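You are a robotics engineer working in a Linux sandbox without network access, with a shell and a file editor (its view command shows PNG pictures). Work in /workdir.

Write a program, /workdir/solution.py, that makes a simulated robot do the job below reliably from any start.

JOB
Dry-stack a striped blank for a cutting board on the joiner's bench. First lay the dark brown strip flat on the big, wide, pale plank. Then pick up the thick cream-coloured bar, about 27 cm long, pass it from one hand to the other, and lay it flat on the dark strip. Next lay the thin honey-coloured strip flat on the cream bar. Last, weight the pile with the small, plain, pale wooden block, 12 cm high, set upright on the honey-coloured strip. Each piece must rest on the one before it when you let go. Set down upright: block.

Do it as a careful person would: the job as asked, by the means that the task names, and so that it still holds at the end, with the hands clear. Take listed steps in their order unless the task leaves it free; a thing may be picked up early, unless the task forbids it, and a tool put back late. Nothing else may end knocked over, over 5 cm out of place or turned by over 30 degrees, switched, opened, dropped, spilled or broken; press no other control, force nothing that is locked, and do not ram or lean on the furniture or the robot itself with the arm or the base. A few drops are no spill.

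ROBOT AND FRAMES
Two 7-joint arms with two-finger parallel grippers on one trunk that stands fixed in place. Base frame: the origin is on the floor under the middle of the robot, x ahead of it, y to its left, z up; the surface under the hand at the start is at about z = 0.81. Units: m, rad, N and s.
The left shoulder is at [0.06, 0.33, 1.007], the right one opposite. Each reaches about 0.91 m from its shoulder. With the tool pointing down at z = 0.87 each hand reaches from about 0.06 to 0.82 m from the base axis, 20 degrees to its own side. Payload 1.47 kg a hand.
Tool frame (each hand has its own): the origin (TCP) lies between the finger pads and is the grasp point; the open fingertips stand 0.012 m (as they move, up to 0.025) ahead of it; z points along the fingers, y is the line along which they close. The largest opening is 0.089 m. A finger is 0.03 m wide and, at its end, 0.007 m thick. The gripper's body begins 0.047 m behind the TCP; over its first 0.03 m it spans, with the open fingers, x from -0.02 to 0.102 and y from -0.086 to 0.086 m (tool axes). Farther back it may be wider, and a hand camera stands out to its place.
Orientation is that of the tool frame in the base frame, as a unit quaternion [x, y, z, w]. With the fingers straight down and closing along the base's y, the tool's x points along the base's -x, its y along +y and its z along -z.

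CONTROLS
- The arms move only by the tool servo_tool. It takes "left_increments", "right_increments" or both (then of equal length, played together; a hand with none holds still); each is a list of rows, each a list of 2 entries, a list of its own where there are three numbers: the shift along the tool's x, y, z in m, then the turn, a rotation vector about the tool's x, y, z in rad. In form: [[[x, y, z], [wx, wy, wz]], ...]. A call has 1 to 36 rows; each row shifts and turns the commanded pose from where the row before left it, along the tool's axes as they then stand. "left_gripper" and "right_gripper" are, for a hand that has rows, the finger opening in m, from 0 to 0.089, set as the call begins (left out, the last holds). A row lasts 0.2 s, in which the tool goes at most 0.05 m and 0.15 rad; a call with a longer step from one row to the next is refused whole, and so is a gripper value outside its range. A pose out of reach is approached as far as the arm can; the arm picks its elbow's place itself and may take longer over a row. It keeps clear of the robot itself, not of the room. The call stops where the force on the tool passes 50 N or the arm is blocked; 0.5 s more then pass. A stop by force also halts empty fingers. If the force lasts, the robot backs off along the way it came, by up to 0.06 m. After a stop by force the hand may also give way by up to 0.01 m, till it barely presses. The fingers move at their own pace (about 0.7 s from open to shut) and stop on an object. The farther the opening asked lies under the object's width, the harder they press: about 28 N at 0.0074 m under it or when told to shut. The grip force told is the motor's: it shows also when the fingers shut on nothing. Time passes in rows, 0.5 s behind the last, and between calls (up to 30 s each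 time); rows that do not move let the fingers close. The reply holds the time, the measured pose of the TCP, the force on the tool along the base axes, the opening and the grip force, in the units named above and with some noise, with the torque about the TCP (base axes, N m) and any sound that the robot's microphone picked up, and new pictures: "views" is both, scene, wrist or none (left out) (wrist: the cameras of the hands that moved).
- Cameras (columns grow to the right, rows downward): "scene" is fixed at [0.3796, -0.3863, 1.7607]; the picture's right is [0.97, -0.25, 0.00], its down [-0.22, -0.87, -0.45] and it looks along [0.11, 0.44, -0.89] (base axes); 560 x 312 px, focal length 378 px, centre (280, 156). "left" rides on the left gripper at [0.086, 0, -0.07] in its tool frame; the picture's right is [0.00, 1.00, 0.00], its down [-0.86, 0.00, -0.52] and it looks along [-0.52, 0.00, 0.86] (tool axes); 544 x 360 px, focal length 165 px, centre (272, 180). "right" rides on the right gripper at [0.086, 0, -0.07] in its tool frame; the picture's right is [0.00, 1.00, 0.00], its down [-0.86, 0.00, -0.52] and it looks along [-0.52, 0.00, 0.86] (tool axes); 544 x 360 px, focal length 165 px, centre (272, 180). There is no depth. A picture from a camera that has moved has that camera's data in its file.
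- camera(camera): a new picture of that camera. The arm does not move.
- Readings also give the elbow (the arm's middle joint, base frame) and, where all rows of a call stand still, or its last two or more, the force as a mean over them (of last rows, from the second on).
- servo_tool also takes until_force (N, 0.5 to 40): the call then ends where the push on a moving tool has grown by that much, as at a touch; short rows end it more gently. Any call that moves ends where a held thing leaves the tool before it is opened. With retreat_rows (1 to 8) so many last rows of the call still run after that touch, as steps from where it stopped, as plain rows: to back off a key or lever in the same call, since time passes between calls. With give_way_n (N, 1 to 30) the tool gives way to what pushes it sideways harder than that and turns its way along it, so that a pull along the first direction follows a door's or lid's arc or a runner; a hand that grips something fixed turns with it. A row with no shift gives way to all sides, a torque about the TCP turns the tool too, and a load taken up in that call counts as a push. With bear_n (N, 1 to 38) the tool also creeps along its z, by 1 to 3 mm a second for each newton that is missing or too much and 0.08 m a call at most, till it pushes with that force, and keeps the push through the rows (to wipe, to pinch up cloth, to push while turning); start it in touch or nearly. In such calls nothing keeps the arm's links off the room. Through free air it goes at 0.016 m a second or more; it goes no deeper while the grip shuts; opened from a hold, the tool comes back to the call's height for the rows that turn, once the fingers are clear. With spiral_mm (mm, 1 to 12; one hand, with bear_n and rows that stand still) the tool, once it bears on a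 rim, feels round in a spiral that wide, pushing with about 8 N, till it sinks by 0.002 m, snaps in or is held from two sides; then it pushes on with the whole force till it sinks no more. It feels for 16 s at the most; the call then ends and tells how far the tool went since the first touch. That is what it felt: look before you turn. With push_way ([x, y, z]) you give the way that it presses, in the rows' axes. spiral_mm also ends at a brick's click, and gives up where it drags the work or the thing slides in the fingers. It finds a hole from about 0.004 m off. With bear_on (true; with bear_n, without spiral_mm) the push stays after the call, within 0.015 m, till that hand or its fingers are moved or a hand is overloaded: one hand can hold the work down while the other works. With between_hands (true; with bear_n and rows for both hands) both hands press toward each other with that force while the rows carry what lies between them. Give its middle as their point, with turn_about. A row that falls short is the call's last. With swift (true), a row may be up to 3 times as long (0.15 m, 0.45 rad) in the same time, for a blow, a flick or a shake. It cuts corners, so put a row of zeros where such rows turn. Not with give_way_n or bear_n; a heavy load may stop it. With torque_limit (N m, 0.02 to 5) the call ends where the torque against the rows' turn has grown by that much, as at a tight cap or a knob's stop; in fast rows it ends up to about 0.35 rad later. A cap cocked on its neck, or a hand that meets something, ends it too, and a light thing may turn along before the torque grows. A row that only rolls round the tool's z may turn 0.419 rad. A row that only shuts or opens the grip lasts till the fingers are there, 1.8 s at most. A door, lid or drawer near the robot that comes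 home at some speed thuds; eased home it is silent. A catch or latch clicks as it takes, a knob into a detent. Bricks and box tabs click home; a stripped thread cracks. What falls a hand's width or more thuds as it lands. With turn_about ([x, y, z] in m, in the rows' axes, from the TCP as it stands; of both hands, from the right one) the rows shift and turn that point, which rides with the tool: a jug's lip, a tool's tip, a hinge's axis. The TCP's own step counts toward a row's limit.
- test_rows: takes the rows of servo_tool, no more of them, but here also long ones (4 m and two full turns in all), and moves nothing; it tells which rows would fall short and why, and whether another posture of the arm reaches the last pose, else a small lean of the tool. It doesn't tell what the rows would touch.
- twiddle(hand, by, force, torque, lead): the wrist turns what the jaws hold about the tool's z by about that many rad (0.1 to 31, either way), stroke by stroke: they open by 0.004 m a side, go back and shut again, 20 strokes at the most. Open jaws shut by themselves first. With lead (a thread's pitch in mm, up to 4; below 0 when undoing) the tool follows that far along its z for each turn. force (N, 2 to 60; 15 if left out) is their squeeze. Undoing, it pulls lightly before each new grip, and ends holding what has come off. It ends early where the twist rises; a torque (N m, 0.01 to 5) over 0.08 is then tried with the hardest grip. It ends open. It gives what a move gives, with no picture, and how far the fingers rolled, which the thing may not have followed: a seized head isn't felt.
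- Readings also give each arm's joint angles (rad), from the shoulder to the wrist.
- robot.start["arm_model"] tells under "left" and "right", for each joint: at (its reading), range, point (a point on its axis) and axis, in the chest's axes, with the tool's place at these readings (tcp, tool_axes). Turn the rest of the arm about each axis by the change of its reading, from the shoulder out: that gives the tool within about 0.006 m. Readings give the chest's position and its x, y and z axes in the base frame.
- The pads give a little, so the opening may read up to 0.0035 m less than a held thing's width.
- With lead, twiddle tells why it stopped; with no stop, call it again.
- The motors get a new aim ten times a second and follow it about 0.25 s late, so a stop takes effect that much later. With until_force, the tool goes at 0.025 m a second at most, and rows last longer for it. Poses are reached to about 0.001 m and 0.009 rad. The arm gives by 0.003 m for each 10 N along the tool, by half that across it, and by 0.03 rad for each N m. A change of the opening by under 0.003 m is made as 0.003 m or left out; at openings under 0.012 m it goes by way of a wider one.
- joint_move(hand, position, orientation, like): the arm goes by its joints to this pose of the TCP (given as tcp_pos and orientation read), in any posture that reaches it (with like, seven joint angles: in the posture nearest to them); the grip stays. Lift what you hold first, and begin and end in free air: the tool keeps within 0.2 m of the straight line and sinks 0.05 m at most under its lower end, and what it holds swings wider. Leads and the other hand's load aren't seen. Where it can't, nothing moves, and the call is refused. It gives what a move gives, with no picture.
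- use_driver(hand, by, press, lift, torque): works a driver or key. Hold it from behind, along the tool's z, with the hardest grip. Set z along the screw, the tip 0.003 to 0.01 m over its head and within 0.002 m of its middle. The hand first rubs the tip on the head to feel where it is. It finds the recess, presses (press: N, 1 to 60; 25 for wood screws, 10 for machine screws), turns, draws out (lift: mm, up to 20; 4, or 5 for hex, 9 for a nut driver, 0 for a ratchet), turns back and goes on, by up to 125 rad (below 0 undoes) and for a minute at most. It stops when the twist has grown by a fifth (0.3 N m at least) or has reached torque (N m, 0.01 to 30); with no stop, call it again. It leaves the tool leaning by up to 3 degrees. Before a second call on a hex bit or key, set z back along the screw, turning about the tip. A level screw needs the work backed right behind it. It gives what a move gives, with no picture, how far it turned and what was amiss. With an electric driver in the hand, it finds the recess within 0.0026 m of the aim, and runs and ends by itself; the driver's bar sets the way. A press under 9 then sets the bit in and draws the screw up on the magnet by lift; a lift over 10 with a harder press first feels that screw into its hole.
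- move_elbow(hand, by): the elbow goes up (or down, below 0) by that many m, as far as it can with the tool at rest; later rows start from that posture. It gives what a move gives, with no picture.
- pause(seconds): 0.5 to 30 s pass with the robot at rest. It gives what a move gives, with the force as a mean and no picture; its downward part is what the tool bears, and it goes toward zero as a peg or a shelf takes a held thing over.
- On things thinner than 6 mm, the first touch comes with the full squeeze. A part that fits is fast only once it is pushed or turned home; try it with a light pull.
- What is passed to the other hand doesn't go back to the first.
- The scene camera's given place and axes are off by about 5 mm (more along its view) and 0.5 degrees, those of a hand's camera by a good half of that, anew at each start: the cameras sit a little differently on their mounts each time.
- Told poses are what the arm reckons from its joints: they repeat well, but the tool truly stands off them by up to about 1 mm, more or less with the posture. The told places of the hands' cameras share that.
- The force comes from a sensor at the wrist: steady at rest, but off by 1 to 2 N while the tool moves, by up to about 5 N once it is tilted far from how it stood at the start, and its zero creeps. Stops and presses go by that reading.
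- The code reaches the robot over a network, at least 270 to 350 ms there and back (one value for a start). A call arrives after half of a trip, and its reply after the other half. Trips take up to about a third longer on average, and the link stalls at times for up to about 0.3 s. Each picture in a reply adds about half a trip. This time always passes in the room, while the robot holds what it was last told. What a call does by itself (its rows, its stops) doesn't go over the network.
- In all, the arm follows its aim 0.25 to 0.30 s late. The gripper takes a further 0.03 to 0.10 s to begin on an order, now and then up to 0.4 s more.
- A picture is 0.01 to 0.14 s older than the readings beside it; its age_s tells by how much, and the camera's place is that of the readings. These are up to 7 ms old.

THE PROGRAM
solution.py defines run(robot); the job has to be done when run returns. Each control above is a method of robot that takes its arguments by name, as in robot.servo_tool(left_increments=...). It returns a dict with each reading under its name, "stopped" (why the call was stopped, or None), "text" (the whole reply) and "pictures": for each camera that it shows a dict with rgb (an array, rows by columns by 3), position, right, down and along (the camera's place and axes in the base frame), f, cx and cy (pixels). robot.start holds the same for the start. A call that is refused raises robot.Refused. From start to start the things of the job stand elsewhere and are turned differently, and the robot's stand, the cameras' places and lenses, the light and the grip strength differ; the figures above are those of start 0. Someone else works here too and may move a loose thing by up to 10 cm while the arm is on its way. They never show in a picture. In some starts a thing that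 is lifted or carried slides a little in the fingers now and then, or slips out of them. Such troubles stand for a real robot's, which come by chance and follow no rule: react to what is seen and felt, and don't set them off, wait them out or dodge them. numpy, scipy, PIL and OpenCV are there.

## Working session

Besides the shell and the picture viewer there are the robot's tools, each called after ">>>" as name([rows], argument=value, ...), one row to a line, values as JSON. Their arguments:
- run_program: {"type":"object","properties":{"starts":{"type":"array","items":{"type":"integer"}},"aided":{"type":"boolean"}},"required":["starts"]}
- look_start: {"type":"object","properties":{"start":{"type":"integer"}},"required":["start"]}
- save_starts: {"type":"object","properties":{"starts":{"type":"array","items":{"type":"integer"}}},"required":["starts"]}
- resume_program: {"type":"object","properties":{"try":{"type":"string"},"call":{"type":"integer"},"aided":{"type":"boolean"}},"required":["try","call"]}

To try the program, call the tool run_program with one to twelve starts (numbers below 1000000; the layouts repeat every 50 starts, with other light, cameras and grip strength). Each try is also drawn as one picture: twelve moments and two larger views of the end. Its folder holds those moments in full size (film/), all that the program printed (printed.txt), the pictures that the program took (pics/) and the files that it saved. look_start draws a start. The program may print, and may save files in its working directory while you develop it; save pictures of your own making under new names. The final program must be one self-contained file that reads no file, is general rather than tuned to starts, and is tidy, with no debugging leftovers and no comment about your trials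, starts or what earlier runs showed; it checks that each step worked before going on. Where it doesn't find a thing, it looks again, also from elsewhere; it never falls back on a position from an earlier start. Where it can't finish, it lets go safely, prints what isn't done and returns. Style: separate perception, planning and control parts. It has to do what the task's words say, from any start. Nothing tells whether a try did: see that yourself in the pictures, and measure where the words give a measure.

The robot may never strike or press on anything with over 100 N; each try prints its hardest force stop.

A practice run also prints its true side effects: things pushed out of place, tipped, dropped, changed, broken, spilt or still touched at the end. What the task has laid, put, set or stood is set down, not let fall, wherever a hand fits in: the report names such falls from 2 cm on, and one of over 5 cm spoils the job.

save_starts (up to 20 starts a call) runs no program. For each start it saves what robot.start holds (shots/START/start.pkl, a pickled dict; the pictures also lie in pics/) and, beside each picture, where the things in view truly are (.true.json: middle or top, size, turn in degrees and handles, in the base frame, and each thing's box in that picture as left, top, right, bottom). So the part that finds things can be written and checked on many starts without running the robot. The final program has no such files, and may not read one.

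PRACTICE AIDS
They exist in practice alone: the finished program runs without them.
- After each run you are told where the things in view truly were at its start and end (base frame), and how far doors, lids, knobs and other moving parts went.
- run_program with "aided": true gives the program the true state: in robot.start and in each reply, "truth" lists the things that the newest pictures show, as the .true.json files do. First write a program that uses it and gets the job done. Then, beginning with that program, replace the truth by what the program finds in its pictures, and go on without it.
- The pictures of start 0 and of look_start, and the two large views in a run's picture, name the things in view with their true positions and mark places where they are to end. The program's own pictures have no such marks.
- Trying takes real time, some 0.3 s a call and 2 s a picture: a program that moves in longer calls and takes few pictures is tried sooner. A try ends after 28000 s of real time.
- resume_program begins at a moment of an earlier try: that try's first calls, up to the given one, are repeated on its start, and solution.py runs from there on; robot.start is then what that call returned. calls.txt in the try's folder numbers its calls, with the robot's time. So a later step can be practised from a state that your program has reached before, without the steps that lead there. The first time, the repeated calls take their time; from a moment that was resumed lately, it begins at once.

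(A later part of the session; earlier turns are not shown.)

```bash
cd /workdir && cat src/25_scene.py src/40_control.py
```

```text
def settled(box, others):
    """The box as it would come to rest, at its place and heading, on the bench and on the others."""
    order = [axis for axis in range(3) if axis != box.vertical]
    level = box.level_axes
    spans = [np.linspace(-1, 1, int(box.half[axis] / 0.002)) * (box.half[axis] - 0.003) for axis in order]
    under = np.array(list(product(*spans))) @ level.T[order]
    floor = np.full(len(under), BENCH_Z)
    for other in others:
        if other.top < box.bottom + 0.05:
            at_its_height = (box.centre + under) * (1, 1, 0) + other.centre[2] * UP
            floor = np.where(other.distance(at_its_height) < 0, np.maximum(floor, other.top), floor)
    plane = optimize.linprog(UP, A_ub=-(under + UP), b_ub=-floor, bounds=(None, None)).x
    normal = unit(np.append(-plane[:2], 1.0))
    height = plane[2] + box.half[box.vertical] / normal[2]
    return box.at(pose_of((*box.centre[:2], height), turn(swing_between(UP, normal)) @ level))


def area_round(box, radius):
    """The x and y range that holds the box wherever it lies within `radius` of its place."""
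    reach = radius + np.hypot(*np.sort(box.half)[1:])
    return [(middle - reach, middle + reach) for middle in box.centre[:2]]


def relocate(box, views, others):
    """Find a box again where it was or, on strong evidence alone, pushed some way over the same surface."""
    stayed = best_of([refine(box, views, others, slide=slide) for slide in (0.0, 0.03, 0.11)], views, others)
    if stayed[1].sure:
        return stayed
    area = area_round(box, PUSH_REACH)
    moved, evidence = search(box.piece, views, others, area, ATTITUDES[box.vertical], box.bottom, count=3)[0]
    if evidence.sure and evidence.beats(stayed[1]) and gap_between(moved, box) < PUSH_REACH + 0.02:
        return moved.named_like(box), evidence
    return stayed


def nudge(box, views, others):
    """A resting box corrected from close by, and its evidence. Its far end is too aslant to correct it lengthwise."""
    freedom = np.array([[*0.001 * box.long_way, 0, 0, 0], [*0.01 * np.cross(UP, box.long_way), 0, 0, 0],
                        [0, 0, 0, *0.03 * UP]])
    return best_of(fit_edges([box], views, freedom, others), views, others)


def gripped(box, tool, views, others):
    """A held box corrected for sliding and tipping between the pads, if the pictures show it.

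    Its top may be hidden by the hand, so it is judged by its edges alone, and the least slip is the likeliest.
    A strip's ends show too poorly from the hand to tell a slide along it, and it lies as safely with one.
    """
    def merit(candidate):
        slip = np.linalg.norm(candidate.corners - box.corners, axis=1).mean()
        return weigh(candidate, views, others).edges - 4 * slip

    across, lengthwise, pivot = tool[:3, 1], box.axes[:, np.argmax(box.half)], tool[:3, 3]
    if box.piece is BLOCK:
        play, slips = (0.01, 0.05), product(0.012 * np.arange(-1, 5), (-0.012, 0.0, 0.012), [0.0])
    else:
        play, slips = (0.001, 0.15), product((0.0, 0.008, 0.016), [0.0], 0.08 * np.arange(-3, 4))
    freedom = (np.kron(np.eye(2), [across, lengthwise, np.cross(across, lengthwise)])
               * np.array([[0.002, play[0], 0.01, play[1], 0.02, 0.02]]).T)
    poses = [pose_of(pivot - sink * UP + creep * np.cross(across, UP), turn(tip * across)) @ shifted(box.pose, -pivot)
             for sink, creep, tip in slips]
    best = max((fit_edges([box.at(pose)], views, freedom, others)[0] for pose in poses), key=merit)
    return best if merit(best) > 0.2 else box


def has_room(box, others):
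    """Whether a box reaches neither into the bench nor into another."""
    points = transform(box.pose, box.edge_points(0.01)[0])
    return box.bottom > BENCH_Z - 0.004 and all(other.distance(points).min() > -0.004 for other in others)


def find_fallen(piece, views, others, area):
    """Search an area for a piece that may have toppled, and may lie or lean on the others or on the clutter."""
    attitudes = ATTITUDES if piece is BLOCK else ATTITUDES[2:]
    highest = max(BENCH_Z + 0.04, *(box.top for box in others if box.piece is not BLOCK))
    resting, propped = [], []
    for attitude, floor in product(attitudes, np.arange(BENCH_Z, highest + 0.01, 0.018)):
        standing = np.abs(attitude[2]) @ piece.size > 0.1       # then its top is found, and may hang over the others
        for box in top_face_candidates(piece, attitude, floor, views, area, () if standing else others, 2):
            leans = turn(LEANS @ np.delete(box.axes.T, box.vertical, axis=0))
            poses = pose_of(box.centre + standing * box.half[2] * (UP - leans @ UP), leans @ box.axes)
            propped += [fit_edges([box.at(pose)], views, ANYHOW, others, WIDE_REACHES)[0] for pose in poses]
            box, = fit_edges([settled(box, others)], views, ON_A_SURFACE, others, WIDE_REACHES)
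            resting.append(settled(refine(settled(box, others), views, others), others))
    propped = [refine(box, views, others, ANYHOW) for box, _ in ranked(propped, views, others)[:8]]
    resting = best_of(resting, views, others)
    propped = best_of([resting[0], *(box for box in propped if has_room(box, others))], views, others)
    return propped if propped[1].beats(resting[1]) else resting


def fallen_from(box, before):
    """The box with its third axis told from its opposite: it still points up, or away from the foot it toppled over."""
    away = (box.centre - before.centre) * (1, 1, 0) if before.vertical == 2 else before.axes[:, 2]
    sense = np.copysign(1.0, box.axes[:, 2] @ (UP if box.vertical == 2 else away))
    return box.at(pose_of(box.centre, box.axes * (1.0, sense, sense)))


def find_again(box, views, others):
    """Find a piece after a setback: at its last place, else fallen near that, else on the best evidence anywhere."""
    best = relocate(box, views, others)
    if not best[1].certain:
        fallen, evidence = find_fallen(box.piece, views, others, area_round(box, FALL_REACH))
        if evidence.sure and evidence.beats(best[1]):
            best = fallen_from(fallen, box), evidence
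    if not best[1].sure:
        fallen, evidence = find_fallen(box.piece, views, others, BENCH_AREA)
        if evidence.certain:
            best = fallen_from(fallen, box), evidence
    return best


def bench_front(views, boxes):
    """The x of the bench's front edge, where the dark floor gives way to the lighter top."""
    x, y = np.meshgrid(np.arange(0.18, 0.42, 0.003), np.arange(-0.45, 0.70, 0.01), indexing="ij")
    points = np.dstack([x, y, np.full(x.shape, BENCH_Z)])
    rise, looks = 0.0, 50
    for view in views:
        brightness, seen = lookup(view.tints, view.project(points)[0])[..., 0], view.shows(points, boxes)
        seen = seen[4:] & seen[:-4]
        rise, looks = rise + (seen * (brightness[4:] - brightness[:-4])).sum(axis=1), looks + seen.sum(axis=1)
    rise = rise / looks
    return x[rise.argmax() + 2, 0] if rise.max() > 0.4 else NEAREST_BENCH_FRONT


def smoothed_costs(costs, small_step=0.15, jump=1.5):
    """Semi-global matching: add to each cost that of the best profile leading to it from four sides."""
    total = np.zeros_like(costs)
    for axis in (0, 1):
        lines = np.moveaxis(costs, axis, 0)
        count = lines.shape[1]
        lines = np.concatenate([lines, lines[::-1]], axis=1)
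        for k in range(1, len(lines)):
            before = lines[k - 1] - lines[k - 1].min(axis=-1, keepdims=True)
            stepped = cv2.erode(before, np.ones((1, 3), np.uint8)) + small_step
            lines[k] += np.minimum(np.minimum(before, stepped), jump)
        total += np.moveaxis(lines[:, :count] + lines[::-1, count:], 0, axis)
    return total


def stereo_heights(view, partners):
    """At half resolution, the height of what each pixel shows, and whether that is sure."""
    def halved(source):
        return cv2.resize(np.dstack([source.colour, source.clear]), None, fx=0.5, fy=0.5, interpolation=cv2.INTER_AREA)

    def plane_to_picture(source, height):
        lens = np.column_stack([np.eye(3, 2) * source.f / 2, np.append(source.middle / 2 - 0.25, 1.0)])
        return lens @ source.pose[:3, :3].T @ np.column_stack([np.eye(3, 2), height * UP - source.eye])

    def detail(image, local_share=1.0):
        return cv2.transform(np.abs(image - local_share * cv2.blur(image, (5, 5))), np.float32([[1, 2, 2, 0]]))

    own, theirs = halved(view), [halved(partner) for partner in partners]
    contrast = cv2.blur(detail(own), (5, 5)) + 0.04
    levels, costs = BENCH_Z + np.arange(-0.008, 0.21, 0.008), []
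    for level in levels:
        total = looks = np.zeros_like(contrast)
        for partner, image in zip(partners, theirs):
            warp = plane_to_picture(view, level) @ np.linalg.inv(plane_to_picture(partner, level))
            warped = cv2.warpPerspective(image, warp, own.shape[1::-1])
            shown = warped[..., 3] * own[..., 3] > 0.99
            total, looks = total + shown * np.minimum(detail(warped - own, 0.8) / contrast, 1.0), looks + shown
        costs.append((cv2.blur(total, (3, 3)) + 0.1) / (cv2.blur(looks, (3, 3)) + 0.2))
    costs = smoothed_costs(np.dstack(costs))
    heights = levels[costs.argmin(axis=2)]
    rival = np.where(np.abs(levels - heights[..., None]) > 0.04, costs, np.inf).min(axis=2)
    downward = unit(view.rays()[::2, ::2])[..., 2] < -0.2
    return heights, (rival - costs.min(axis=2) > 0.6) & (own[..., 3] > 0.99) & downward


class Clutter:
    """All that stands on the bench besides the pieces, as a height map with its distance field."""

    STEP = 0.01
    CORNER = np.array([BENCH_AREA[0][0], BENCH_AREA[1][0], BENCH_Z])
    SHAPE = (*(round((high - low) / 0.01) for low, high in BENCH_AREA), 36)

    def __init__(self, heights):
        self.heights = np.broadcast_to(heights, self.SHAPE[:2])
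        solid = self.cells()[..., 2] < self.heights[..., None]
        solid[0, 0, 0] = True
        depth = ndimage.distance_transform_edt(solid)
        self.field = self.STEP * np.where(solid, 0.5 - depth, ndimage.distance_transform_edt(~solid) - 0.5)

    @classmethod
    def cells(cls):
        return cls.CORNER + cls.STEP * (np.moveaxis(np.indices(cls.SHAPE), 0, -1) + 0.5)

    @classmethod
    def seen_in(cls, views, boxes):
        """A cell is filled where the views that put a surface there outvote those that see through it."""
        cells = cls.cells()[:, :, 3:18]
        filled, empty = np.zeros((2, *cells.shape[:3]))
        for view in views:
            partners = [other for other in views if other is not view and other.camera is view.camera
                        and other.pose[:3, 2] @ view.pose[:3, 2] > 0.9]
            if not partners:
                continue
            heights, sure = stereo_heights(view, partners)
            sure &= ~view.covered_by(boxes)[::2, ::2]
            readings = lookup(np.float32(np.dstack([heights, sure])), view.project(cells)[0] / 2)
            height, voting = np.moveaxis(readings, -1, 0)
            above = np.where(voting > 0.99, cells[..., 2] - height, -1.0)
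            empty += above > 0.012
            filled += (above < 0.005) & (above > -0.025)
        lumps, count = ndimage.label((filled >= 2) & (filled >= 0.7 * empty))
        standing = np.bincount(lumps[:, :, :7].ravel(), minlength=count + 1) >= 12
        return cls((standing[lumps] * (lumps > 0) * (cells[..., 2] + cls.STEP / 2)).max(axis=2))

    def distance(self, points):
        index = np.clip((points - self.CORNER) / self.STEP, 0, np.subtract(self.SHAPE, 1)).astype(int)
        return self.field[index[..., 0], index[..., 1], index[..., 2]]


# ======================================================================================
# Control. Paths become rows for the servo; touches, grips and pictures are single calls.
# ======================================================================================

FREE_PACE, CARRY_PACE, CLOSE_PACE = 0.035, 0.025, 0.012     # metres a row; a row may turn four times that in radians
TOUCH_FORCE, RUB_FORCE = 5.0, 10.0
STILL = [[0.0, 0.0, 0.0], [0.0, 0.0, 0.0]]


def eased(path, pace):
    """Cut a path into calls, each a stack of poses, one for a row, that starts and ends slowly."""
    shifts = np.diff(path[:, :3, 3], axis=0)
    turns = turn_vector(transposed(path[:-1, :3, :3]) @ path[1:, :3, :3])
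    efforts = np.maximum(np.linalg.norm(shifts, axis=1), np.linalg.norm(turns, axis=1) / 4) / pace + 1e-9
    marks = np.append(0.0, np.cumsum(efforts))
    calls = int(np.ceil(marks[-1] / 34))
    rows = int(np.ceil(marks[-1] / calls)) + 2
    speeds = np.minimum(3, np.minimum(np.arange(1, rows + 1), np.arange(rows, 0, -1)))
    for call in range(calls):
        reached = (call + np.cumsum(speeds) / speeds.sum()) * marks[-1] / calls
        k = np.minimum(np.searchsorted(marks, reached) - 1, len(efforts) - 1)
        shares = ((reached - marks[k]) / efforts[k])[:, None]
        yield pose_of(path[k, :3, 3] + shares * shifts[k], path[k, :3, :3] @ turn(shares * turns[k]))


class Body:
    """The robot: its latest readings, and the moves that the job is made of."""

    def __init__(self, robot):
        self.robot, self.readings = robot, robot.start
        self.arms = {hand: Arm(hand, robot.start) for hand in HANDS}

    def pose(self, hand):
        return pose_of(self.readings[f"{hand}_tcp_pos"],
                       Rotation.from_quat(self.readings[f"{hand}_orientation"]).as_matrix())

    def joints(self, hand):
        return np.array(self.readings[f"{hand}_joint angles"])

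    def opening(self, hand):
        return float(np.clip(self.readings[f"{hand}_opening"], 0.0, WIDE_OPEN))

    def upward_force(self, hand):
        return self.readings[f"{hand}_contact_force"][2]

    def spheres(self, hand):
        return np.concatenate([self.arms[hand].spheres(self.joints(hand)),
                               placed_spheres(self.pose(hand), hand_spheres(self.opening(hand)))])

    def picture(self, hand):
        return self.robot.camera(camera=hand)["pictures"][hand]

    def follow(self, hand, path, pace, **options):
        """Move along a path; any stop or shortfall is trouble."""
        for poses in eased(path, pace):
            stopped = self._servo(hand, poses, **options)
            if stopped:
                raise Trouble(f"the {hand} hand was stopped: {stopped}")
            if np.linalg.norm(self.pose(hand)[:3, 3] - poses[-1, :3, 3]) > 0.006:
                raise Trouble(f"the {hand} hand fell short of its goal")

    def go(self, hand, goal, pace, **options):
        self.follow(hand, np.array([self.pose(hand), goal]), pace, **options)

    def unwind(self, hand, goal):
        """Go by the joints to a pose in free air, in a posture like that of the start, if the robot can."""
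        with suppress(self.robot.Refused):
            self.readings = self.robot.joint_move(
                hand=hand, position=goal[:3, 3].tolist(), like=list(self.robot.start[f"{hand}_joint angles"]),
                orientation=Rotation.from_matrix(goal[:3, :3]).as_quat().tolist())

    def feel_towards(self, hand, goal, pace):
        """Move straight towards a goal till something is touched. Tells whether something was."""
        return any(self._servo(hand, poses, until_force=TOUCH_FORCE)
                   for poses in eased(np.array([self.pose(hand), goal]), pace))

    def rub(self, hand, shift, lift):
        """From a touch, move level by `shift` while bearing down, then rise by `lift`."""
        pose = self.pose(hand)
        bearing = {"bear_n": RUB_FORCE, "push_way": (-pose[2, :3]).tolist()}
        self._servo(hand, np.array([pose] * 3), **bearing)
        for step, options in ((shift, bearing), (lift * UP, {})):
            with suppress(Trouble):     # under load the hand lags behind its aim
                self.go(hand, shifted(self.pose(hand), step), CLOSE_PACE / 2, **options)

    def set_fingers(self, hand, opening):
        self._call(**{f"{hand}_increments": [STILL], f"{hand}_gripper": float(np.clip(opening, 0.0, WIDE_OPEN))})

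    def holds(self, hand, width):
        return -0.005 < self.opening(hand) - width < 0.003

    def _servo(self, hand, poses, **options):
        before = np.concatenate([self.pose(hand)[None], poses[:-1]])
        steps = inverse(before) @ poses
        rows = np.stack([steps[:, :3, 3], turn_vector(steps[:, :3, :3])], axis=1)
        return self._call(**{f"{hand}_increments": rows.tolist()}, **options)

    def _call(self, **arguments):
        try:
            self.readings = self.robot.servo_tool(**arguments)
        except self.robot.Refused as refusal:
            raise Trouble(f"a move was refused: {refusal}") from refusal
        return self.readings["stopped"]
```

```bash
cd /workdir && cat src/30_planning.py
```

```text
# ======================================================================================
# Planning. Many ways to make a move are rehearsed on a model of the arm; the cheapest is taken.
# A cost near 1 means "close to something"; beyond HOPELESS a move is not made.
# ======================================================================================

HOPELESS = 25.0
FREE_TRAVEL = 0.7           # about what a journey costs with nothing in its way
LIFT = 0.026
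CAMERA_GAZE = unit(np.array([-0.52, 0.0, 0.86]))
SLACKS = (0.008, 0.013, 0.021, 0.034)       # by how much the fingers may be wider open than a piece is wide
HOVER = 0.018               # a piece waits this far over its place for a last look
AWKWARD = 10.0              # a piece that costs more to take is first brought into the open
OPEN_SETBACK = 0.18         # the open part of the bench lies about this far behind its front edge
DRAG_OPENING, DRAG_HOVER = 0.02, 0.04

SCOUTING = [(0.47, 0.07)]                                               # first routes draw back to an x, and rise
SEARCHING = list(product((np.inf, 0.52, 0.44), (0.0, 0.03, 0.07, 0.13)))
WAYPOINT_SPREAD = np.array([0.04, 0.04, 0.02, 0.15, 0.08, 0.08, 0.08])  # position, share of the turn made, extra tilt


class Room:
    """What one arm has to keep clear of."""

    def __init__(self, front, clutter, boxes, robot_spheres):
        self.clutter, self.boxes, self.robot_spheres = clutter, list(boxes), np.float32(robot_spheres)
        self.front, self.rack, self.wall = front, front + RACK_SETBACK, front + BENCH_DEPTH

    def without(self, piece):
        room = copy(self)
        room.boxes = [box for box in self.boxes if box.piece is not piece]
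        return room

    def robot_distance(self, points):
        centres, radii = self.robot_spheres[:, :3], self.robot_spheres[:, 3]
        powers = (centres ** 2).sum(axis=1) - (radii + 0.04) ** 2 - np.float32(2 * points.reshape(-1, 3)) @ centres.T
        nearest = powers.argmin(axis=1).reshape(points.shape[:-1])
        return np.linalg.norm(points - centres[nearest], axis=-1) - radii[nearest]

    def crowding(self, spheres, margin):
        """Cost of each set of spheres. A sphere wants room by its size, and `margin` at the least.

        Spheres without size are a load, whose middle wants to stay well over the bench.
        """
        points, radii = spheres[..., :3], spheres[..., 3]
        x, z = points[..., 0], points[..., 2]
        solid = z - BENCH_Z
        for box in self.boxes:
            low = z - radii < box.top + 0.03
            solid[low] = np.minimum(solid[low], box.distance(points[low]))
        rack = np.hypot(np.maximum(self.rack - x, 0.0), np.maximum(RACK_Z - z, 0.0))
        clutter = np.minimum(self.clutter.distance(points), self.wall - x)
        *tight, near = ((1 - (distance - radii) / wanted).max(axis=-1, initial=0.0) for distance, wanted in (
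            (solid, np.clip(0.6 * radii, margin, 0.03)), (rack, 0.015), (self.robot_distance(points), 0.02),
            (clutter, 0.03)))
        brink = ((self.front + 0.11 - x) * (radii == 0)).sum(axis=-1) / np.maximum((radii == 0).sum(axis=-1), 1)
        return (sum(2 * share ** 2 + 30 * np.maximum(share - 1, 0.0) for share in tight) + 1.5 * near ** 4
                + 15 * np.clip(brink, 0.0, 0.15))


def straight_paths(starts, goals, steps=4):
    shares = np.linspace(0.0, 1.0, steps + 1)
    turns = turn_vector(transposed(starts[:, :3, :3]) @ goals[:, :3, :3])
    return pose_of(starts[:, None, :3, 3] + shares[:, None] * (goals - starts)[:, None, :3, 3],
                   starts[:, None, :3, :3] @ turn(shares[:, None] * turns[:, None]))


def plain_routes(starts, goals, limit, rise):
    """Six waypoints each: rise, draw back, cross over while turning, reach out, come down."""
    routes = np.zeros((len(goals), 6, 7))
    routes[:, :3, :3], routes[:, 3:, :3], routes[:, 3:, 3] = starts[:, None, :3, 3], goals[:, None, :3, 3], 1.0
    routes[:, 1:5, 2] = np.maximum(routes[:, 1:5, 2], routes[..., 2].min(axis=1, keepdims=True) + rise)
    routes[:, 2:4, 0] = np.minimum(routes[:, 2:4, 0], limit)
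    return routes


def varied(routes, count, rng):
    """Variants of each route, with a run of its inner waypoints moved at random."""
    shape = (len(routes), count, 1)
    first, last = np.sort(rng.integers(1, 5, (2, *shape)), axis=0)
    moved = (np.arange(6) >= first) & (np.arange(6) <= last)
    moves = rng.normal(size=(*shape, 7)) * (rng.random((*shape, 7)) < 0.4) * 3.0 ** rng.uniform(-1, 1, (*shape, 1))
    return routes[:, None] + moved[..., None] * moves * WAYPOINT_SPREAD


def route_paths(starts, goals, axes, long_way, routes, spacing):
    """Evenly spaced poses along routes. The tool turns about one of its own axes while that axis swings over."""
    starts, goals = starts[:, :3, :3], goals[:, :3, :3]
    swing = swing_between((starts @ axes[..., None])[..., 0], (goals @ axes[..., None])[..., 0])
    twist = np.sum(turn_vector(transposed(starts) @ turn(-swing) @ goals) * axes, axis=-1)
    twist = (twist - long_way * 2 * np.pi * np.sign(twist))[:, None] * axes
    legs = np.diff(routes, axis=1)
    turning = np.linalg.norm(np.hstack([swing, twist]), axis=1, keepdims=True) * np.abs(legs[..., 3])
    efforts = np.linalg.norm(legs[..., :3], axis=2) + 0.12 * (turning + np.linalg.norm(legs[..., 4:], axis=2)) + 1e-9
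    marks = np.cumsum(efforts, axis=1)
    reached = np.linspace(0.0, marks[:, -1], int(np.median(marks[:, -1]) / spacing) + 4, axis=1)
    points = routes[:, :1] + np.clip(1 + (reached[..., None] - marks[:, None]) / efforts[:, None], 0.0, 1.0) @ legs
    share = points[..., 3:4]
    return pose_of(points[..., :3], turn(points[..., 4:]) @ turn(share * swing[:, None]) @ starts[:, None]
                   @ turn(share * twist[:, None]))


class Rehearsal:
    """Many imagined copies of one arm, each making its own moves and summing their cost."""

    def __init__(self, arm, joints, poses, costs):
        self.arm, self.joints, self.poses, self.costs = arm, np.array(joints), np.array(poses), np.array(costs, float)

    def take(self, index):
        return Rehearsal(self.arm, self.joints[index], self.poses[index], self.costs[index])

    def along(self, paths, room, bulk, margin, bounds=HOPELESS):
        """Follow the paths; `bulk` has for each copy the spheres of hand and load in the tool frame.

        A copy gives up when its cost passes its bound, and pays for the steps that it leaves out.
        """
        worst = np.zeros(len(paths))
        for step in range(1, paths.shape[1]):
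            live = self.costs + worst < bounds
            self.costs[~live] += 1.0
            if not live.any():
                continue
            poses = paths[live, step]
            joints, miss = self.arm.follow(self.joints[live], poses)
            crowding = 0.0 if room is None else room.crowding(
                np.hstack([placed_spheres(poses, bulk[live]), self.arm.spheres(joints)]), margin)
            way = (np.linalg.norm(poses[:, :3, 3] - paths[live, step - 1, :3, 3], axis=1)
                   + 0.06 * np.abs(joints - self.joints[live]).sum(axis=1))
            self.costs[live] += way * (0.5 + 3 * crowding)
            worst[live] = np.maximum(worst[live], 0.5 * crowding + self.arm.strain(joints, miss))
            self.joints[live] = joints
        self.costs, self.poses = self.costs + worst, paths[:, -1]

    def straight(self, goals, room, bulk, margin=0.003):
        self.along(straight_paths(self.poses, goals), room, bulk, margin)

    def travel(self, goals, room, bulk, patience, axes=UP, ways=(0, 1)):
        """Go to the goals, turning the short or the long way round, and give the paths.

        The routes are bettered till `patience` rounds in a row bring little. With no patience the way is
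        only scouted: it tests the arm's joints, but not the room.
        """
        before, rng = self.take(slice(None)), np.random.default_rng(0)
        active, axes = np.arange(len(goals)), np.broadcast_to(axes, (len(goals), 3))
        routes = np.stack([plain_routes(self.poses, goals, *kind) for kind in (SEARCHING if patience else SCOUTING)], 1)
        ways = np.broadcast_to(ways, (len(goals), np.shape(ways)[-1]))
        routes, ways = np.repeat(routes, ways.shape[1], axis=1), np.tile(ways, routes.shape[1])
        self.costs, self.poses = np.full(len(goals), np.inf), goals
        paths, best_routes, best_ways = [None] * len(goals), routes[:, 0].copy(), ways[:, 0].copy()
        record, idle_rounds = np.inf, 0
        while True:
            index = np.repeat(active, routes.shape[1])
            trials, routes, ways = before.take(index), routes.reshape(-1, 6, 7), ways.ravel()
            tried = route_paths(trials.poses, goals[index], axes[index], ways, routes, 0.025 if patience else 0.06)
            trials.along(tried, room if patience else None, bulk[index], 0.02, np.minimum(self.costs[index], HOPELESS))
            winners = trials.costs.reshape(len(active), -1).argmin(axis=1) + np.searchsorted(index, active)
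            for k, best in zip(active, winners):
                if trials.costs[best] <= self.costs[k]:
                    self.costs[k], self.joints[k] = trials.costs[best], trials.joints[best]
                    paths[k], best_routes[k], best_ways[k] = tried[best], routes[best], ways[best]
            active = np.flatnonzero(before.costs + FREE_TRAVEL < min(self.costs.min(), HOPELESS))
            idle_rounds += 1
            if self.costs.min() < 0.9 * record:
                record, idle_rounds = self.costs.min(), 0
            if not len(active) or idle_rounds >= patience:
                return paths
            variants = 96 // len(active) + 1
            routes, ways = varied(best_routes[active], variants, rng), np.repeat(best_ways[active], variants)


@dataclass(frozen=True, eq=False)
class Grasp:
    """A way to take a piece."""
    pose: np.ndarray            # of the tool, in the piece's frame
    width: float
    opening: float              # of the fingers as they come
    stand_off: float            # the hand comes and goes by a point this far back along its fingers
    cost: float


@dataclass(frozen=True, eq=False)
class Spot:
    """Where a piece is to end, and a pose beside and over that from which its support shows."""
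    target: np.ndarray
    beside: np.ndarray
    cost: float


def grasp_options(box):
    """Grasps across each narrow level side, anywhere along the piece, at any lean, with the camera either way."""
    for vertical, closing in product(np.flatnonzero(np.abs(box.axes[2]) > 0.5), (0, 1)):
        width, height = 2 * box.half[closing], box.half[vertical]
        if closing == vertical or width > WIDE_OPEN - 0.015:
            continue
        up, across = np.eye(3)[vertical] * np.sign(box.axes[2, vertical]), np.eye(3)[closing]
        along = np.cross(across, up)
        length, tall = np.abs(along) @ box.half, height > 0.04
        slope = abs(box.axes[2, closing] / box.axes[2, vertical])       # of a piece that leans sideways
        offsets = [offset for offset in (0.0, 0.02, 0.035, 0.05, 0.065, 0.085, 0.1) if offset < length - 0.018]
        leans = np.radians([0, 15, 30, 42, 54, 66, 78] if tall else [0, 12, 24, 34, 44, 52])
        for offset, lean, facing, stand_off, slack in product(
                {*offsets, *-np.array(offsets)}, {*leans, *-leans}, (1, -1), (0.12, 0.06), SLACKS):
            fingers = np.sin(lean) * along - np.cos(lean) * up
            lowest = 0.0025 - height + fingertip_depth(width) * np.cos(lean) + 0.015 * abs(np.sin(lean))
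            position = offset * along + max(lowest + slope * (slack / 2 + 0.007), height - 0.033) * up
            if tall:
                position -= fingers * max(0.0, np.abs(fingers) @ box.half + fingers @ position - 0.032)
            rotation = np.column_stack([np.cross(facing * across, fingers), facing * across, fingers])
            opening = min(width + slack, WIDE_OPEN)
            gaze = np.arccos(-up @ rotation @ CAMERA_GAZE)
            cost = (offset / 0.06) ** 2 + 0.35 * lean ** 2 + 0.006 / (opening - width) + 2 * max(gaze - 0.85, 0.0) ** 2
            yield Grasp(pose_of(position, rotation), width, opening, stand_off, cost + 0.05 / stand_off - 0.4)


def spots_on(support, box, shift=0.0):
    """The ways to set a piece on the middle of a support, or `shift` along it. Only the block may stand across."""
    axes = support.level_axes
    centre = (support.centre + shift * axes[:, 0]) * (1, 1, 0) + (support.top + box.half[2]) * UP
    spots = []
    for quarters, side in product(range(0, 4, 1 if box.piece is BLOCK else 2), (1, -1)):
        target = pose_of(centre, yaw_turn(quarters * np.pi / 2) @ axes)
        spots.append(Spot(target, shifted(target, side * 0.08 * axes[:, 1] + 0.03 * UP), 0.6 * (quarters % 2)))
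    return spots


def spots_in_the_open(box, room):
    """Ways to lay a toppled piece on the clearest part of the bench's front, with its top towards the robot."""
    places = np.array([(room.front + OPEN_SETBACK, y, BENCH_Z + box.half[box.vertical])
                       for y in np.arange(-0.3, 0.3, 0.02)])
    clearance = np.min([thing.distance(places) for thing in (room.clutter, *room.boxes)], axis=0)
    place = places[np.argmax(np.minimum(clearance, 0.13) - 0.1 * np.abs(places[:, 1]))]
    turns = np.radians([120, 160, 200, 240]) - np.arctan2(box.axes[1, 2], box.axes[0, 2])
    targets = pose_of(place, yaw_turn(turns) @ box.level_axes)
    return [Spot(target, shifted(target, 0.03 * UP), 0.0) for target in targets]


def intrusion(grasp, spot, hand):
    """Cost of a hand reaching into the other hand's half of a piece that is passed over at this spot."""
    spheres = placed_spheres(grasp.pose, hand_spheres(grasp.opening))
    towards_other = -SIDE[hand] * np.sign(spot.target[1, 0])
    return 300 * max(0.0, (towards_other * spheres[:, 0] + spheres[:, 3]).max() + 0.012)


def with_room_to_take(spot, piece, taker, room):
    """The spot, moved along the pile to where a hand has room to take a piece that is offered beside it."""
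    def fitness(grasp):
        return grasp.cost + intrusion(grasp, spot, taker)

    def moved(shift):
        beside = shifted(spot.beside, shift * spot.target[:3, 0])
        crowding = room.crowding(placed_spheres(beside, hands), 0.003)
        return Spot(spot.target, beside, spot.cost + 6 * abs(shift) + np.median(crowding))

    grasps = sorted(grasp_options(Box(piece, spot.target)), key=fitness)[:40]
    hands = np.array([placed_spheres(grasp.pose, hand_spheres(grasp.opening)) for grasp in grasps])
    return min(map(moved, np.linspace(-0.12, 0.12, 7)), key=lambda option: option.cost)


def rehearse_put(rehearsal, room, piece, grasps, spots, offer, patience):
    """Carry the pieces beside their spots and, unless they are to be offered, set them down. Gives the paths."""
    poses = np.array([grasp.pose for grasp in grasps])
    rim = np.pad(Box(piece, np.eye(4)).edge_points(0.035)[0], ((0, 0), (0, 1)))
    loaded = np.hstack([[hand_spheres(grasp.width) for grasp in grasps], placed_spheres(inverse(poses), rim)])
    empty = np.array([hand_spheres(grasp.opening) for grasp in grasps])
    paths = rehearsal.travel(np.array([spot.beside for spot in spots]) @ poses, room, loaded, patience, poses[:, 2, :3])
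    if not offer:
        targets = np.array([spot.target for spot in spots]) @ poses
        rehearsal.straight(shifted(targets, HOVER * UP), room, loaded, margin=0.008)
        rehearsal.straight(targets, room, empty)
    rehearsal.straight(backed(rehearsal.poses, [[grasp.stand_off] for grasp in grasps]), room, empty)
    return paths


@dataclass(frozen=True, eq=False)
class Plan:
    """A rehearsed move: its cost, its first path, and the grasp that it was rehearsed with."""
    cost: float
    path: np.ndarray = None
    grasp: Grasp = None


def plan_travel(start, room, goals):
    """The way of an empty hand to one of the goals; the earlier ones are preferred."""
    rehearsal = start.take([0] * len(goals))
    rehearsal.costs += np.arange(len(goals))
    paths = rehearsal.travel(np.array(goals), room, np.array([hand_spheres(WIDE_OPEN)] * len(goals)), patience=8)
    return Plan(rehearsal.costs.min(), paths[rehearsal.costs.argmin()])


def plan_put(start, hand, room, piece, grasp, spots, offer=False):
    """The way of a held piece to beside the best of the spots, to be set down there or offered to the other hand."""
    def rehearse(chosen, patience):
        rehearsal = start.take([0] * len(chosen))
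        rehearsal.costs += [spots[k].cost + offer * intrusion(grasp, spots[k], hand) for k in chosen]
        paths = rehearse_put(rehearsal, room, piece, [grasp] * len(chosen), [spots[k] for k in chosen], offer, patience)
        return rehearsal.costs, paths

    if offer:
        spots = [with_room_to_take(spot, piece, OTHER[hand], room) for spot in spots]
    costs, paths = rehearse(np.argsort(rehearse(range(len(spots)), 0)[0])[:4], 12)
    return Plan(costs.min(), paths[costs.argmin()], grasp)


def plan_pick(start, hand, room, later_room, box, spots, tried, offer=False, lift=LIFT, to_beat=HOPELESS):
    """The best grasp for taking a piece to one of the spots, and the path to where the hand looks at it.

    Grasps are sifted thrice: by the hand's room alone, by scouting with the arm, and by a full rehearsal.
    Those like the tool poses in `tried` count as worse.
    """
    def at_a_glance(poses, room):
        wrists = np.linalg.norm(backed(poses, 0.247)[:, :3, 3] - start.arm.shoulder, axis=1)
        return room.crowding(placed_spheres(poses, bulk), 0.003) + 100 * ((wrists > 0.715) | (wrists < 0.15))

    def rehearse(chosen, patience):
        which, where, long_way = np.unravel_index(chosen, guesses.shape)
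        rehearsal = start.take([0] * len(chosen))
        rehearsal.costs += costs[which, where]
        paths = rehearsal.travel(stand_offs[which], room, bulk[which], patience, ways=long_way[:, None])
        rehearsal.straight(holds[which], room, bulk[which])
        rehearsal.straight(shifted(rehearsal.poses, lift * UP), later_room, bulk[which])
        rehearse_put(rehearsal, later_room, box.piece, [grasps[k] for k in which], [spots[k] for k in where],
                     offer, patience)
        return [Plan(*parts) for parts in zip(rehearsal.costs, paths, [grasps[k] for k in which])]

    if offer:
        spots = [with_room_to_take(spot, box.piece, OTHER[hand], later_room) for spot in spots]
    grasps = list(grasp_options(box))
    poses = np.array([grasp.pose for grasp in grasps])
    bulk = np.array([hand_spheres(grasp.opening) for grasp in grasps])
    holds = box.pose @ poses
    stand_offs = backed(holds, [[grasp.stand_off] for grasp in grasps])
    costs = np.array([[grasp.cost + spot.cost + (offer and intrusion(grasp, spot, hand)) for spot in spots]
                      for grasp in grasps])
    shut = placed_spheres(holds, np.array([hand_spheres(grasp.width) for grasp in grasps]))
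    costs[(room.robot_distance(shut[..., :3]) < shut[..., 3]).any(axis=1)] += HOPELESS
    for pose in tried:
        costs += 2 * np.exp(-np.linalg.norm((holds - pose) * (4, 4, 4, 30), axis=(1, 2)))[:, None]
    guesses = costs + (at_a_glance(holds, room) + at_a_glance(stand_offs, room))[:, None] + np.column_stack(
        [at_a_glance((spot.beside if offer else spot.target) @ poses, later_room) for spot in spots])
    by_opening = guesses.reshape(-1, len(SLACKS), len(spots))
    by_opening[by_opening > by_opening.min(axis=1, keepdims=True)] = np.inf
    guesses = np.dstack([guesses, guesses])                 # turning the short way round, and the long way

    scouted = np.full(guesses.size, np.inf)
    for batch in np.array_split(np.argsort(guesses, axis=None, kind="stable"), guesses.size // 200 + 1):
        if guesses.flat[batch[0]] > min(to_beat, scouted.min() + 1.0):
            break
        scouted[batch] = [plan.cost for plan in rehearse(batch, 0)]
    best = Plan(to_beat)
    for batch in np.argsort(scouted)[:24].reshape(-1, 4):
        if scouted[batch[0]] > best.cost - 0.6:
            break
        best = min([best, *rehearse(batch, 8)], key=lambda plan: plan.cost)
    return best


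def roomier_shift(box, room):
    """The slide, clear all the way and rather towards the robot, after which a flat piece is easiest to take."""
    grasps = sorted(grasp_options(box), key=lambda grasp: grasp.cost)[:60]
    hands = placed_spheres(box.pose @ [grasp.pose for grasp in grasps],
                           np.array([hand_spheres(grasp.opening) for grasp in grasps]))
    rim = transform(box.pose, box.edge_points(0.01)[0])
    rim = rim[rim[:, 2] > box.centre[2]]

    def cost(shift):
        swept = rim + np.linspace(0.3, 1.0, 5)[:, None, None] * shift
        clearance = min(thing.distance(swept).min() for thing in (room.clutter, *room.boxes))
        return (room.crowding(hands + (*shift, 0.0), 0.003).min() + 400 * max(0.012 - clearance, 0.0)
                + 8 * np.linalg.norm((box.centre + shift)[:2] - (room.front + OPEN_SETBACK, -0.1)))

    headings = yaw_turn(np.radians(np.arange(0, 360, 15)))[:, :, 0]
    return min((heading * length for heading, length in product(headings, (0.03, 0.06, 0.1))), key=cost)


def plan_drag(start, room, box, shift):
    """The path to where the fingertips hover over a flat piece, to press on its middle and draw it by `shift`."""
    def rehearse(presses, patience):
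        rehearsal, bulk = start.take([0] * len(presses)), np.array([hand_spheres(DRAG_OPENING)] * len(presses))
        paths = rehearsal.travel(shifted(presses, DRAG_HOVER * UP), room, bulk, patience)
        for step in (0.0, shift, shift + DRAG_HOVER * UP):
            rehearsal.straight(shifted(presses, step), room.without(box.piece), bulk)
        return rehearsal.costs, paths

    axes = np.array([tool_rotation(*angles) for angles in product(range(-90, 91, 30), (15, 35, 55), (0, 180))])
    lowest_corner = fingertip_depth(DRAG_OPENING) * axes[..., 2] - 0.015 * np.sign(axes[:, 2, :1]) * axes[..., 0]
    presses = pose_of(box.centre + box.half[box.vertical] * UP - lowest_corner, axes)
    costs, paths = rehearse(presses[np.argsort(rehearse(presses, 0)[0])[:6]], 8)
    return Plan(costs.min(), paths[costs.argmin()])
```

```bash
cd /workdir && sh lg.sh 020_start232 40 175 | cut -c1-200 | head -150; cat lg.sh; cat dev_tail.py
```

```text
41 check_grip right err(-0.1 -24.2 0.2 | 0.4) tilt 0.1/1 e0.41 t0.68 s0.72 =0.40 [0.6s]
41 nudge plank moved 1.1 err(-1.1 0.9 0.0 | 0.0) e0.68 t0.95 s0.52 =0.68 [0.0s]
42 . r 9 [0.378 0.18 0.874] F [ 0.2 0. -1.1] op 0.0501 25N t111 
43 check_grip right err(0.4 -25.7 0.1 | -0.1) tilt 0.1/1 e0.61 t0.72 s0.61 =0.61 [0.3s]
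44 . r 3 [0.378 0.183 0.874] F [ 0. -0.2 -0.7] op 0.0501 24N t113 
45 . r 28 {'until_force': 5.0} [0.378 0.183 0.856] F [ 0. -0.5 0.7] op 0.0501 25N t118 stopped in row 20 (right hand): TOUCH; the commanded pose now lies on the row's line, as far along as t
46 . r 1 {g: 0.063} [0.378 0.182 0.855] F [0. 0.1 0.2] op 0.0636 0N t119 
47 . r 13 [0.377 0.182 0.976] F [ 0.1 0.1 -0.1] op 0.0636 0N t123 
52 relocate plank 3v moved 0.8 err(0.1 0.7 0.0 | 0.3) e0.60 t0.93 s0.75 =0.60 [0.2s]
52 relocate dark strip 3v moved 25.9 err(0.4 0.2 0.0 | -0.0) e0.60 t0.92 s0.84 =0.60 [0.2s]
52 ## Laying the cream bar.
52 plan_pick cream bar right 1.7 w60+29 off-35 lean24 camU [1.3s]
52 plan_pick cream bar left 1.7 None [0.9s]
53 . r 24 [ 0.336 -0.288 1.088] F [ 0.2 -0.1 0.2] op 0.0888 0N t139 
54 . r 24 [ 0.317 -0.21 0.947] F [ 0. -0.1 0.3] op 0.0888 0N t145 
55 relocate cream bar 1v moved 0.7 err(-0.3 0.1 0.0 | -0.0) e0.67 t0.87 s1.00 =0.67 [0.1s]
57 . r 8 [ 0.333 -0.209 0.907] F [0.1 0. 0.3] op 0.0888 0N t149 
58 . r 6 [ 0.316 -0.211 0.947] F [0.1 0. 0.2] op 0.0888 0N t151 
58 ## Setback: the right hand fell short of its goal.
91 relocate plank 12v moved 0.7 err(-0.4 0.6 0.0 | 0.2) e0.63 t0.93 s0.93 =0.63 [1.3s]
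91 relocate block 12v moved 0.1 err(0.4 0.3 0.0 | 0.1) e0.52 t0.96 s1.00 =0.52 [0.8s]
91 relocate honey strip 12v moved 0.1 err(-0.2 0.4 0.0 | 0.0) e0.52 t0.93 s1.00 =0.52 [1.0s]
91 relocate cream bar 12v moved 0.7 err(0.4 0.1 0.0 | 0.0) e0.60 t0.95 s1.00 =0.60 [1.1s]
91 relocate dark strip 12v moved 1.9 err(-0.9 1.6 0.0 | 0.0) e0.61 t0.83 s1.00 =0.61 [1.0s]
91 ## Laying the cream bar.
91 plan_pick cream bar right 2.1 w60+21 off+35 lean24 camU [1.2s]
91 plan_pick cream bar left 2.1 None [0.9s]
92 . r 19 [ 0.46 -0.21 0.891] F [0. 0.3 0.3] op 0.0888 0N t229 
93 relocate cream bar 1v moved 1.0 err(-0.2 -0.7 0.0 | -0.1) e0.64 t0.86 s1.00 =0.64 [0.1s]
94 . r 1 {g: 0.081} [ 0.46 -0.211 0.891] F [-0.2 0. 0. ] op 0.0807 0N t230 
95 . r 3 [ 0.457 -0.211 0.888] F [-0.2 0. 0.1] op 0.0807 0N t232 
96 nudge cream bar moved 0.4 err(-0.4 -0.3 0.0 | -0.1) e0.62 t0.85 s1.00 =0.62 [0.0s]
97 . r 3 [ 0.455 -0.21 0.883] F [-0.4 -0.1 0.1] op 0.0807 0N t234 
98 . r 15 {'until_force': 5.0} [ 0.435 -0.21 0.838] F [-0.1 -0.3 -0.1] op 0.0807 0N t238 
99 . r 1 {g: 0.045} [ 0.435 -0.211 0.839] F [-0.1 0.6 0.4] op 0.0600 25N t239 
100 . r 7 [ 0.435 -0.21 0.864] F [-0.2 -0.1 -2.4] op 0.0600 25N t241 
101 check_grip right err(-1.1 -0.7 0.4 | -0.2) tilt 0.1/0 e0.60 t0.50 s0.66 =0.48 [0.6s]
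101 plan_put 0.4 [0.4s]
102 . r 20 [0.459 0.172 0.902] F [ 0.1 0. -2.2] op 0.0600 25N t248 
104 check_grip right err(-0.0 0.9 1.3 | 0.4) tilt 0.2/0 e0.59 t0.81 s0.65 =0.59 [1.0s]
104 plan_pick cream bar left 1.4 w60+29 off-20 lean52 camT [2.1s]
105 . l 11 [0.461 0.322 0.976] F [ 0.2 0. -0.2] op 0.0888 0N t255 
107 check_grip right err(-0.0 0.4 1.2 | 0.3) tilt 0.3/0 e0.63 t0.71 s0.65 =0.63 [1.0s]
109 . l 8 [0.459 0.27 0.936] F [-0.2 -0.2 0.1] op 0.0888 0N t261 
111 check_grip right err(-0.1 0.5 1.1 | 0.2) tilt 0.7/0 e0.61 t0.64 s0.69 =0.57 [0.9s]
112 . l 3 [0.459 0.267 0.932] F [-0.2 0.1 0.1] op 0.0888 0N t264 
113 . l 15 {'until_force': 5.0} [0.459 0.227 0.901] F [-0.1 0.2 0. ] op 0.0888 0N t268 
114 . l 1 {g: 0.045} [0.459 0.227 0.901] F [ 0.3 -0.3 0. ] op 0.0600 25N t269 
115 . r 1 {g: 0.081} [0.459 0.172 0.902] F [0.1 0.1 0.2] op 0.0804 0N t271 
116 . r 8 [0.459 0.147 0.956] F [0. 0.1 0.1] op 0.0804 0N t273 
118 plan_put 0.4 [0.3s]
119 . l 3 [0.458 0.226 0.901] F [ 0.2 0.4 -0.2] op 0.0600 25N t283 
121 check_grip left err(-0.6 -0.2 3.0 | 0.3) tilt 1.4/0 e0.58 t0.80 s0.47 =0.56 [0.7s]
121 nudge dark strip moved 0.2 err(-0.9 1.4 0.0 | 0.1) e0.64 t0.65 s0.50 =0.61 [0.0s]
122 . l 9 [0.38 0.23 0.886] F [-0.1 0.1 -0.5] op 0.0600 25N t288 
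123 check_grip left err(-0.9 -1.2 3.2 | -0.5) tilt 0.1/1 e0.48 t0.79 s0.47 =0.46 [0.5s]
124 . l 3 [0.378 0.231 0.887] F [0. 0. 0.1] op 0.0600 25N t290 
125 . l 28 {'until_force': 5.0} [0.379 0.231 0.872] F [-0.1 0.3 -0.1] op 0.0600 25N t295 stopped in row 18 (left hand): TOUCH; the commanded pose now lies on the row's line, as far along as 
127 . l 13 [0.379 0.327 0.942] F [ 0.3 -0.3 0. ] op 0.0885 0N t300 
132 relocate plank 3v moved 0.8 err(-0.7 1.0 0.0 | 0.0) e0.66 t0.92 s0.92 =0.66 [0.3s]
132 relocate cream bar 3v moved 2.4 err(0.2 1.0 0.0 | 0.5) e0.49 t0.96 s1.00 =0.49 [0.2s]
132 ## Laying the honey strip.
132 plan_pick honey strip right 2.3 w50+34 off+0 lean34 camT [1.5s]
132 plan_pick honey strip left 2.3 None [0.8s]
133 . r 14 [ 0.59 -0.142 0.889] F [ 0.1 -0.2 0.7] op 0.0885 0N t312 
134 relocate honey strip 1v moved 1.3 err(0.3 -0.8 0.0 | -0.0) e0.65 t0.73 s1.00 =0.65 [0.1s]
135 . r 1 {g: 0.084} [ 0.59 -0.141 0.889] F [0. 0. 0.2] op 0.0837 0N t314 
136 TRUTH honey strip [0.59, -0.108, 0.817] 90.0 -> [0.593, -0.055, 0.817] 89.0 0
136 . r 3 [ 0.59 -0.139 0.885] F [ 0.1 -0.1 0.4] op 0.0837 0N t315 
137 TRUTH honey strip [0.593, -0.055, 0.817] 89.0 -> [0.595, -0.025, 0.817] 88.0 0
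137 nudge honey strip moved 4.0 err(-2.0 -83.8 0.0 | 0.1) e0.36 t0.53 s1.00 =0.30 [0.0s]
138 . r 3 [ 0.592 -0.137 0.881] F [-0.2 0.1 0.2] op 0.0837 0N t317 
139 . r 15 {'until_force': 5.0} [ 0.593 -0.108 0.84 ] F [0. 0. 0.4] op 0.0837 0N t321 
140 . r 1 {g: 0.035} [ 0.593 -0.109 0.84 ] F [0.1 0. 0.4] op 0.0501 25N t322 
141 . r 7 [ 0.593 -0.109 0.866] F [ 0. 0.1 -1.1] op 0.0501 25N t324 
142 check_grip right err(-2.3 -83.8 0.1 | 0.3) tilt 1.1/0 e0.43 t0.56 s0.52 =0.37 [0.5s]
142 plan_put 0.6 [0.4s]
143 . r 17 [0.458 0.211 0.927] F [-0.1 -0.1 -1.1] op 0.0501 25N t330 
145 check_grip right err(-0.7 -86.1 3.5 | -0.8) tilt 1.4/1 e0.36 t0.49 s0.48 =0.28 [0.9s]
145 nudge cream bar moved 0.6 err(0.5 0.6 0.0 | 0.7) e0.40 t0.92 s0.50 =0.40 [0.0s]
146 . r 9 [0.379 0.213 0.913] F [ 0.2 -0.1 -0.8] op 0.0501 24N t335 
147 check_grip right err(-0.3 -82.7 -2.8 | -0.6) tilt 2.1/0 e0.48 t0.53 s0.55 =0.39 [0.5s]
148 . r 4 [0.38 0.21 0.917] F [ 0. 0.1 -1. ] op 0.0501 24N t338 
149 . r 28 {'until_force': 5.0} [0.38 0.211 0.896] F [0.4 0.4 0.9] op 0.0501 25N t343 stopped in row 22 (right hand): TOUCH; the commanded pose now lies on the row's line, as far along as th
150 . r 1 {g: 0.084} [0.38 0.211 0.896] F [0.1 0.2 0.3] op 0.0843 0N t344 
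151 . r 8 [0.379 0.178 0.946] F [0. 0.1 0.1] op 0.0843 0N t347 
156 relocate plank 3v moved 1.0 err(-0.1 1.4 0.0 | 0.2) e0.66 t0.93 s0.63 =0.66 [0.3s]
156 relocate honey strip 3v moved 83.1 err(0.8 0.6 0.0 | -0.1) e0.56 t0.80 s1.00 =0.56 [1.0s]
156 ## Setback: the honey strip is not seen to rest as it should.
# compact dev log without survey moves: lg.sh RUN [from] [to]
awk -v a=${2:-0} -v b=${3:-9999} '$1+0>=a && $1+0<=b' runs/$1/dev.txt | grep -v "gripper': 0.089} .*N t[0-9]* *$" | grep -v '^[0-9]*  j .*t[0-9]* *$' | sed "s/np.float64//; s/; the commanded pose is now the measured one//; s/'left_gripper'/g/; s/'right_gripper'/g/; s/ tilt 0.0\/0//; s/the force on the tool changed by as much as was asked/TOUCH/; s/  */ /g" | cut -c1-190


# ---- development logging (not part of the final program)
import pickle as _pk, time as _time, traceback as _tb
_NAMES={'maple plank':PLANK,'walnut strip':WALNUT,'maple offcut':BAR,'oak strip':OAK,'beech block':BLOCK}
class _Log:
    def __init__(s,robot):
        s.r=robot;s.start=robot.start;s.Refused=robot.Refused;s.L=[('start',{},robot.start)];s.truth={};s.f=open('dev.txt','w');s.note(robot.start)
    def note(s,r):
        for t in r.get('truth') or []:
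            if t['name'] in _NAMES:
                p=_NAMES[t['name']];o=s.truth.get(p);s.truth[p]=t
                if o and np.linalg.norm(np.subtract(o['centre'],t['centre']))>.004 and p not in [q for q,_ in _job.held.values()] :
                    s.say('TRUTH',p.name,o['centre'],o['yaw'],'->',t['centre'],t['yaw'],t.get('tilt'))
    def say(s,*a): print(len(s.L)-1,*a,file=s.f,flush=True)
    def __getattr__(s,name):
        def call(**k):
            r=getattr(s.r,name)(**k);s.L.append((name,k,r));s.note(r)
            if name=='servo_tool':
                h='left' if 'left_increments' in k else 'right'
                s.say(' .',h[0],len(k[h+'_increments']),{a:b for a,b in k.items() if 'incr' not in a} or '',np.round(r[h+'_tcp_pos'],3),'F',np.round(r[h+'_contact_force'],1),'op %.4f %.0fN'%(r[h+'_opening'],r[h+'_grasp_force']),'t%.0f'%r['time_s'],r['stopped'] or '',r.get('sound') or '')
            if name=='pause': s.say(' p',*[np.round(r[h+k],2) for h in HANDS for k in('_contact_force','_ft_torque') if r[h+'_opening']<.0885 or r[h+'_tcp_pos'][2]<1.05])
            if name=='joint_move': s.say(' j',k['hand'][0],np.round(r[k['hand']+'_joint angles'],2),'t%.0f'%r['time_s'],r['stopped'] or '')
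            return r
        return call
    def err(s,b):
        t=s.truth.get(b.piece)
        if not t: return str(np.round(b.centre,3))
        a=np.degrees(np.arctan2(b.axes[1,0],b.axes[0,0]))-t['yaw']-(90 if b.piece is BLOCK else 0)
        return 'err(%.1f %.1f %.1f | %.1f) tilt %.1f/%s'%(*((b.centre-t['centre'])*1e3),(a+90)%180-90,np.degrees(b.tilt),t.get('tilt'))
_SN=[]
def _snap(name):
    old=globals()[name]
    def new(*a,**k):
        j=_job;_SN.append(dict(i=len(_log.L)-1,fn=name,boxes={p.name:b.pose for p,b in j.boxes.items()},held={h:(p.name,dict(g.__dict__)) for h,(p,g) in j.held.items()},laid=[p.name for p in j.laid],front=j.front,H=np.float32(j.clutter.heights)));return old(*a,**k)
    globals()[name]=new
_snap('plan_pick');_snap('plan_put')
def _describe(g,box):
    f=(box.pose@g.pose);lean=np.degrees(np.arccos(min(1,-f[2,2])))
    return 'w%.0f+%.0f off%+.0f lean%.0f cam%s'%(g.width*1e3,(g.opening-g.width)*1e3,g.pose[0,3]*1e3,lean,'T' if f[2,0]>.01 else 'U' if f[2,0]<-.01 else '-')
def _wrap(name,report,owner=None):
    old=getattr(owner,name) if owner else globals()[name]
    def new(*a,**k):
        t=_time.process_time();r=old(*a,**k);text=report(r,*a,**k)
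        if text: _log.say(name,text,'[%.1fs]'%(_time.process_time()-t))
        return r
    setattr(owner,name,new) if owner else globals().__setitem__(name,new)
_ev=lambda e:'e%.2f t%.2f s%.2f =%.2f'%(e.edges,e.tint,e.seen,e.score)
_wrap('find_pieces',lambda r,v,c:'; '.join(_log.err(b)+' '+_ev(weigh(b,v,[o for o in r if o is not b])) for b in r))
_wrap('relocate',lambda r,b,v,o,*a,**k:'%s %dv moved %.1f %s %s'%(b.piece.name,len(v),gap_between(b,r[0])*1e3,_log.err(r[0]),_ev(r[1])))
Job.sight.__defaults__=(relocate,)
_wrap('nudge',lambda r,b,v,o:'%s moved %.1f %s %s'%(b.piece.name,gap_between(b,r[0])*1e3,_log.err(r[0]),_ev(r[1])))
_wrap('bench_front',lambda r,*a:'%.3f'%r)
_wrap('find_fallen',lambda r,p,v,o,a:'%s %s %s'%(p.name,_log.err(r[0]),_ev(r[1])))
_wrap('plan_pick',lambda r,s,h,ro,la,b,*a,**k:'%s %s %.1f %s'%(b.piece.name,h,r.cost,r.grasp and _describe(r.grasp,b)))
_wrap('plan_drag',lambda r,s,ro,b,sh:'%.1f %s'%(r.cost,np.round(sh,3)))
_wrap('plan_put',lambda r,*a,**k:'%.1f'%r.cost)
_wrap('plan_travel',lambda r,*a,**k:r.cost>1.5 and '%.1f'%r.cost)
_wrap('check_grip',lambda r,j,h,v:v and '%s %s %s'%(h,_log.err(j.in_hand(h)),_ev(weigh(j.in_hand(h),v,j.others(j.held[h][0])))),Job)
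MAX_SETBACKS=6
def run(robot):
    global _log,_job,print
    _log=_Log(robot);_job=Job(_log);_p=print
    print=lambda *a,**k:_p(*a,**k) if k else (_p(*a),_log.say('##',*a))
    try: _job.run()
    except Exception: _log.say(_tb.format_exc());raise
    finally:
        _log.say('cpu %.0f'%_time.process_time())
        for _,_,r in _log.L:
            for p in r.get('pictures',{}).values(): p['rgb']=cv2.imencode('.png',np.ascontiguousarray(p['rgb']))[1]
        _pk.dump(_SN,open('snap.pkl','wb'))
        _pk.dump(_log.L,open('log.pkl','wb'))
```

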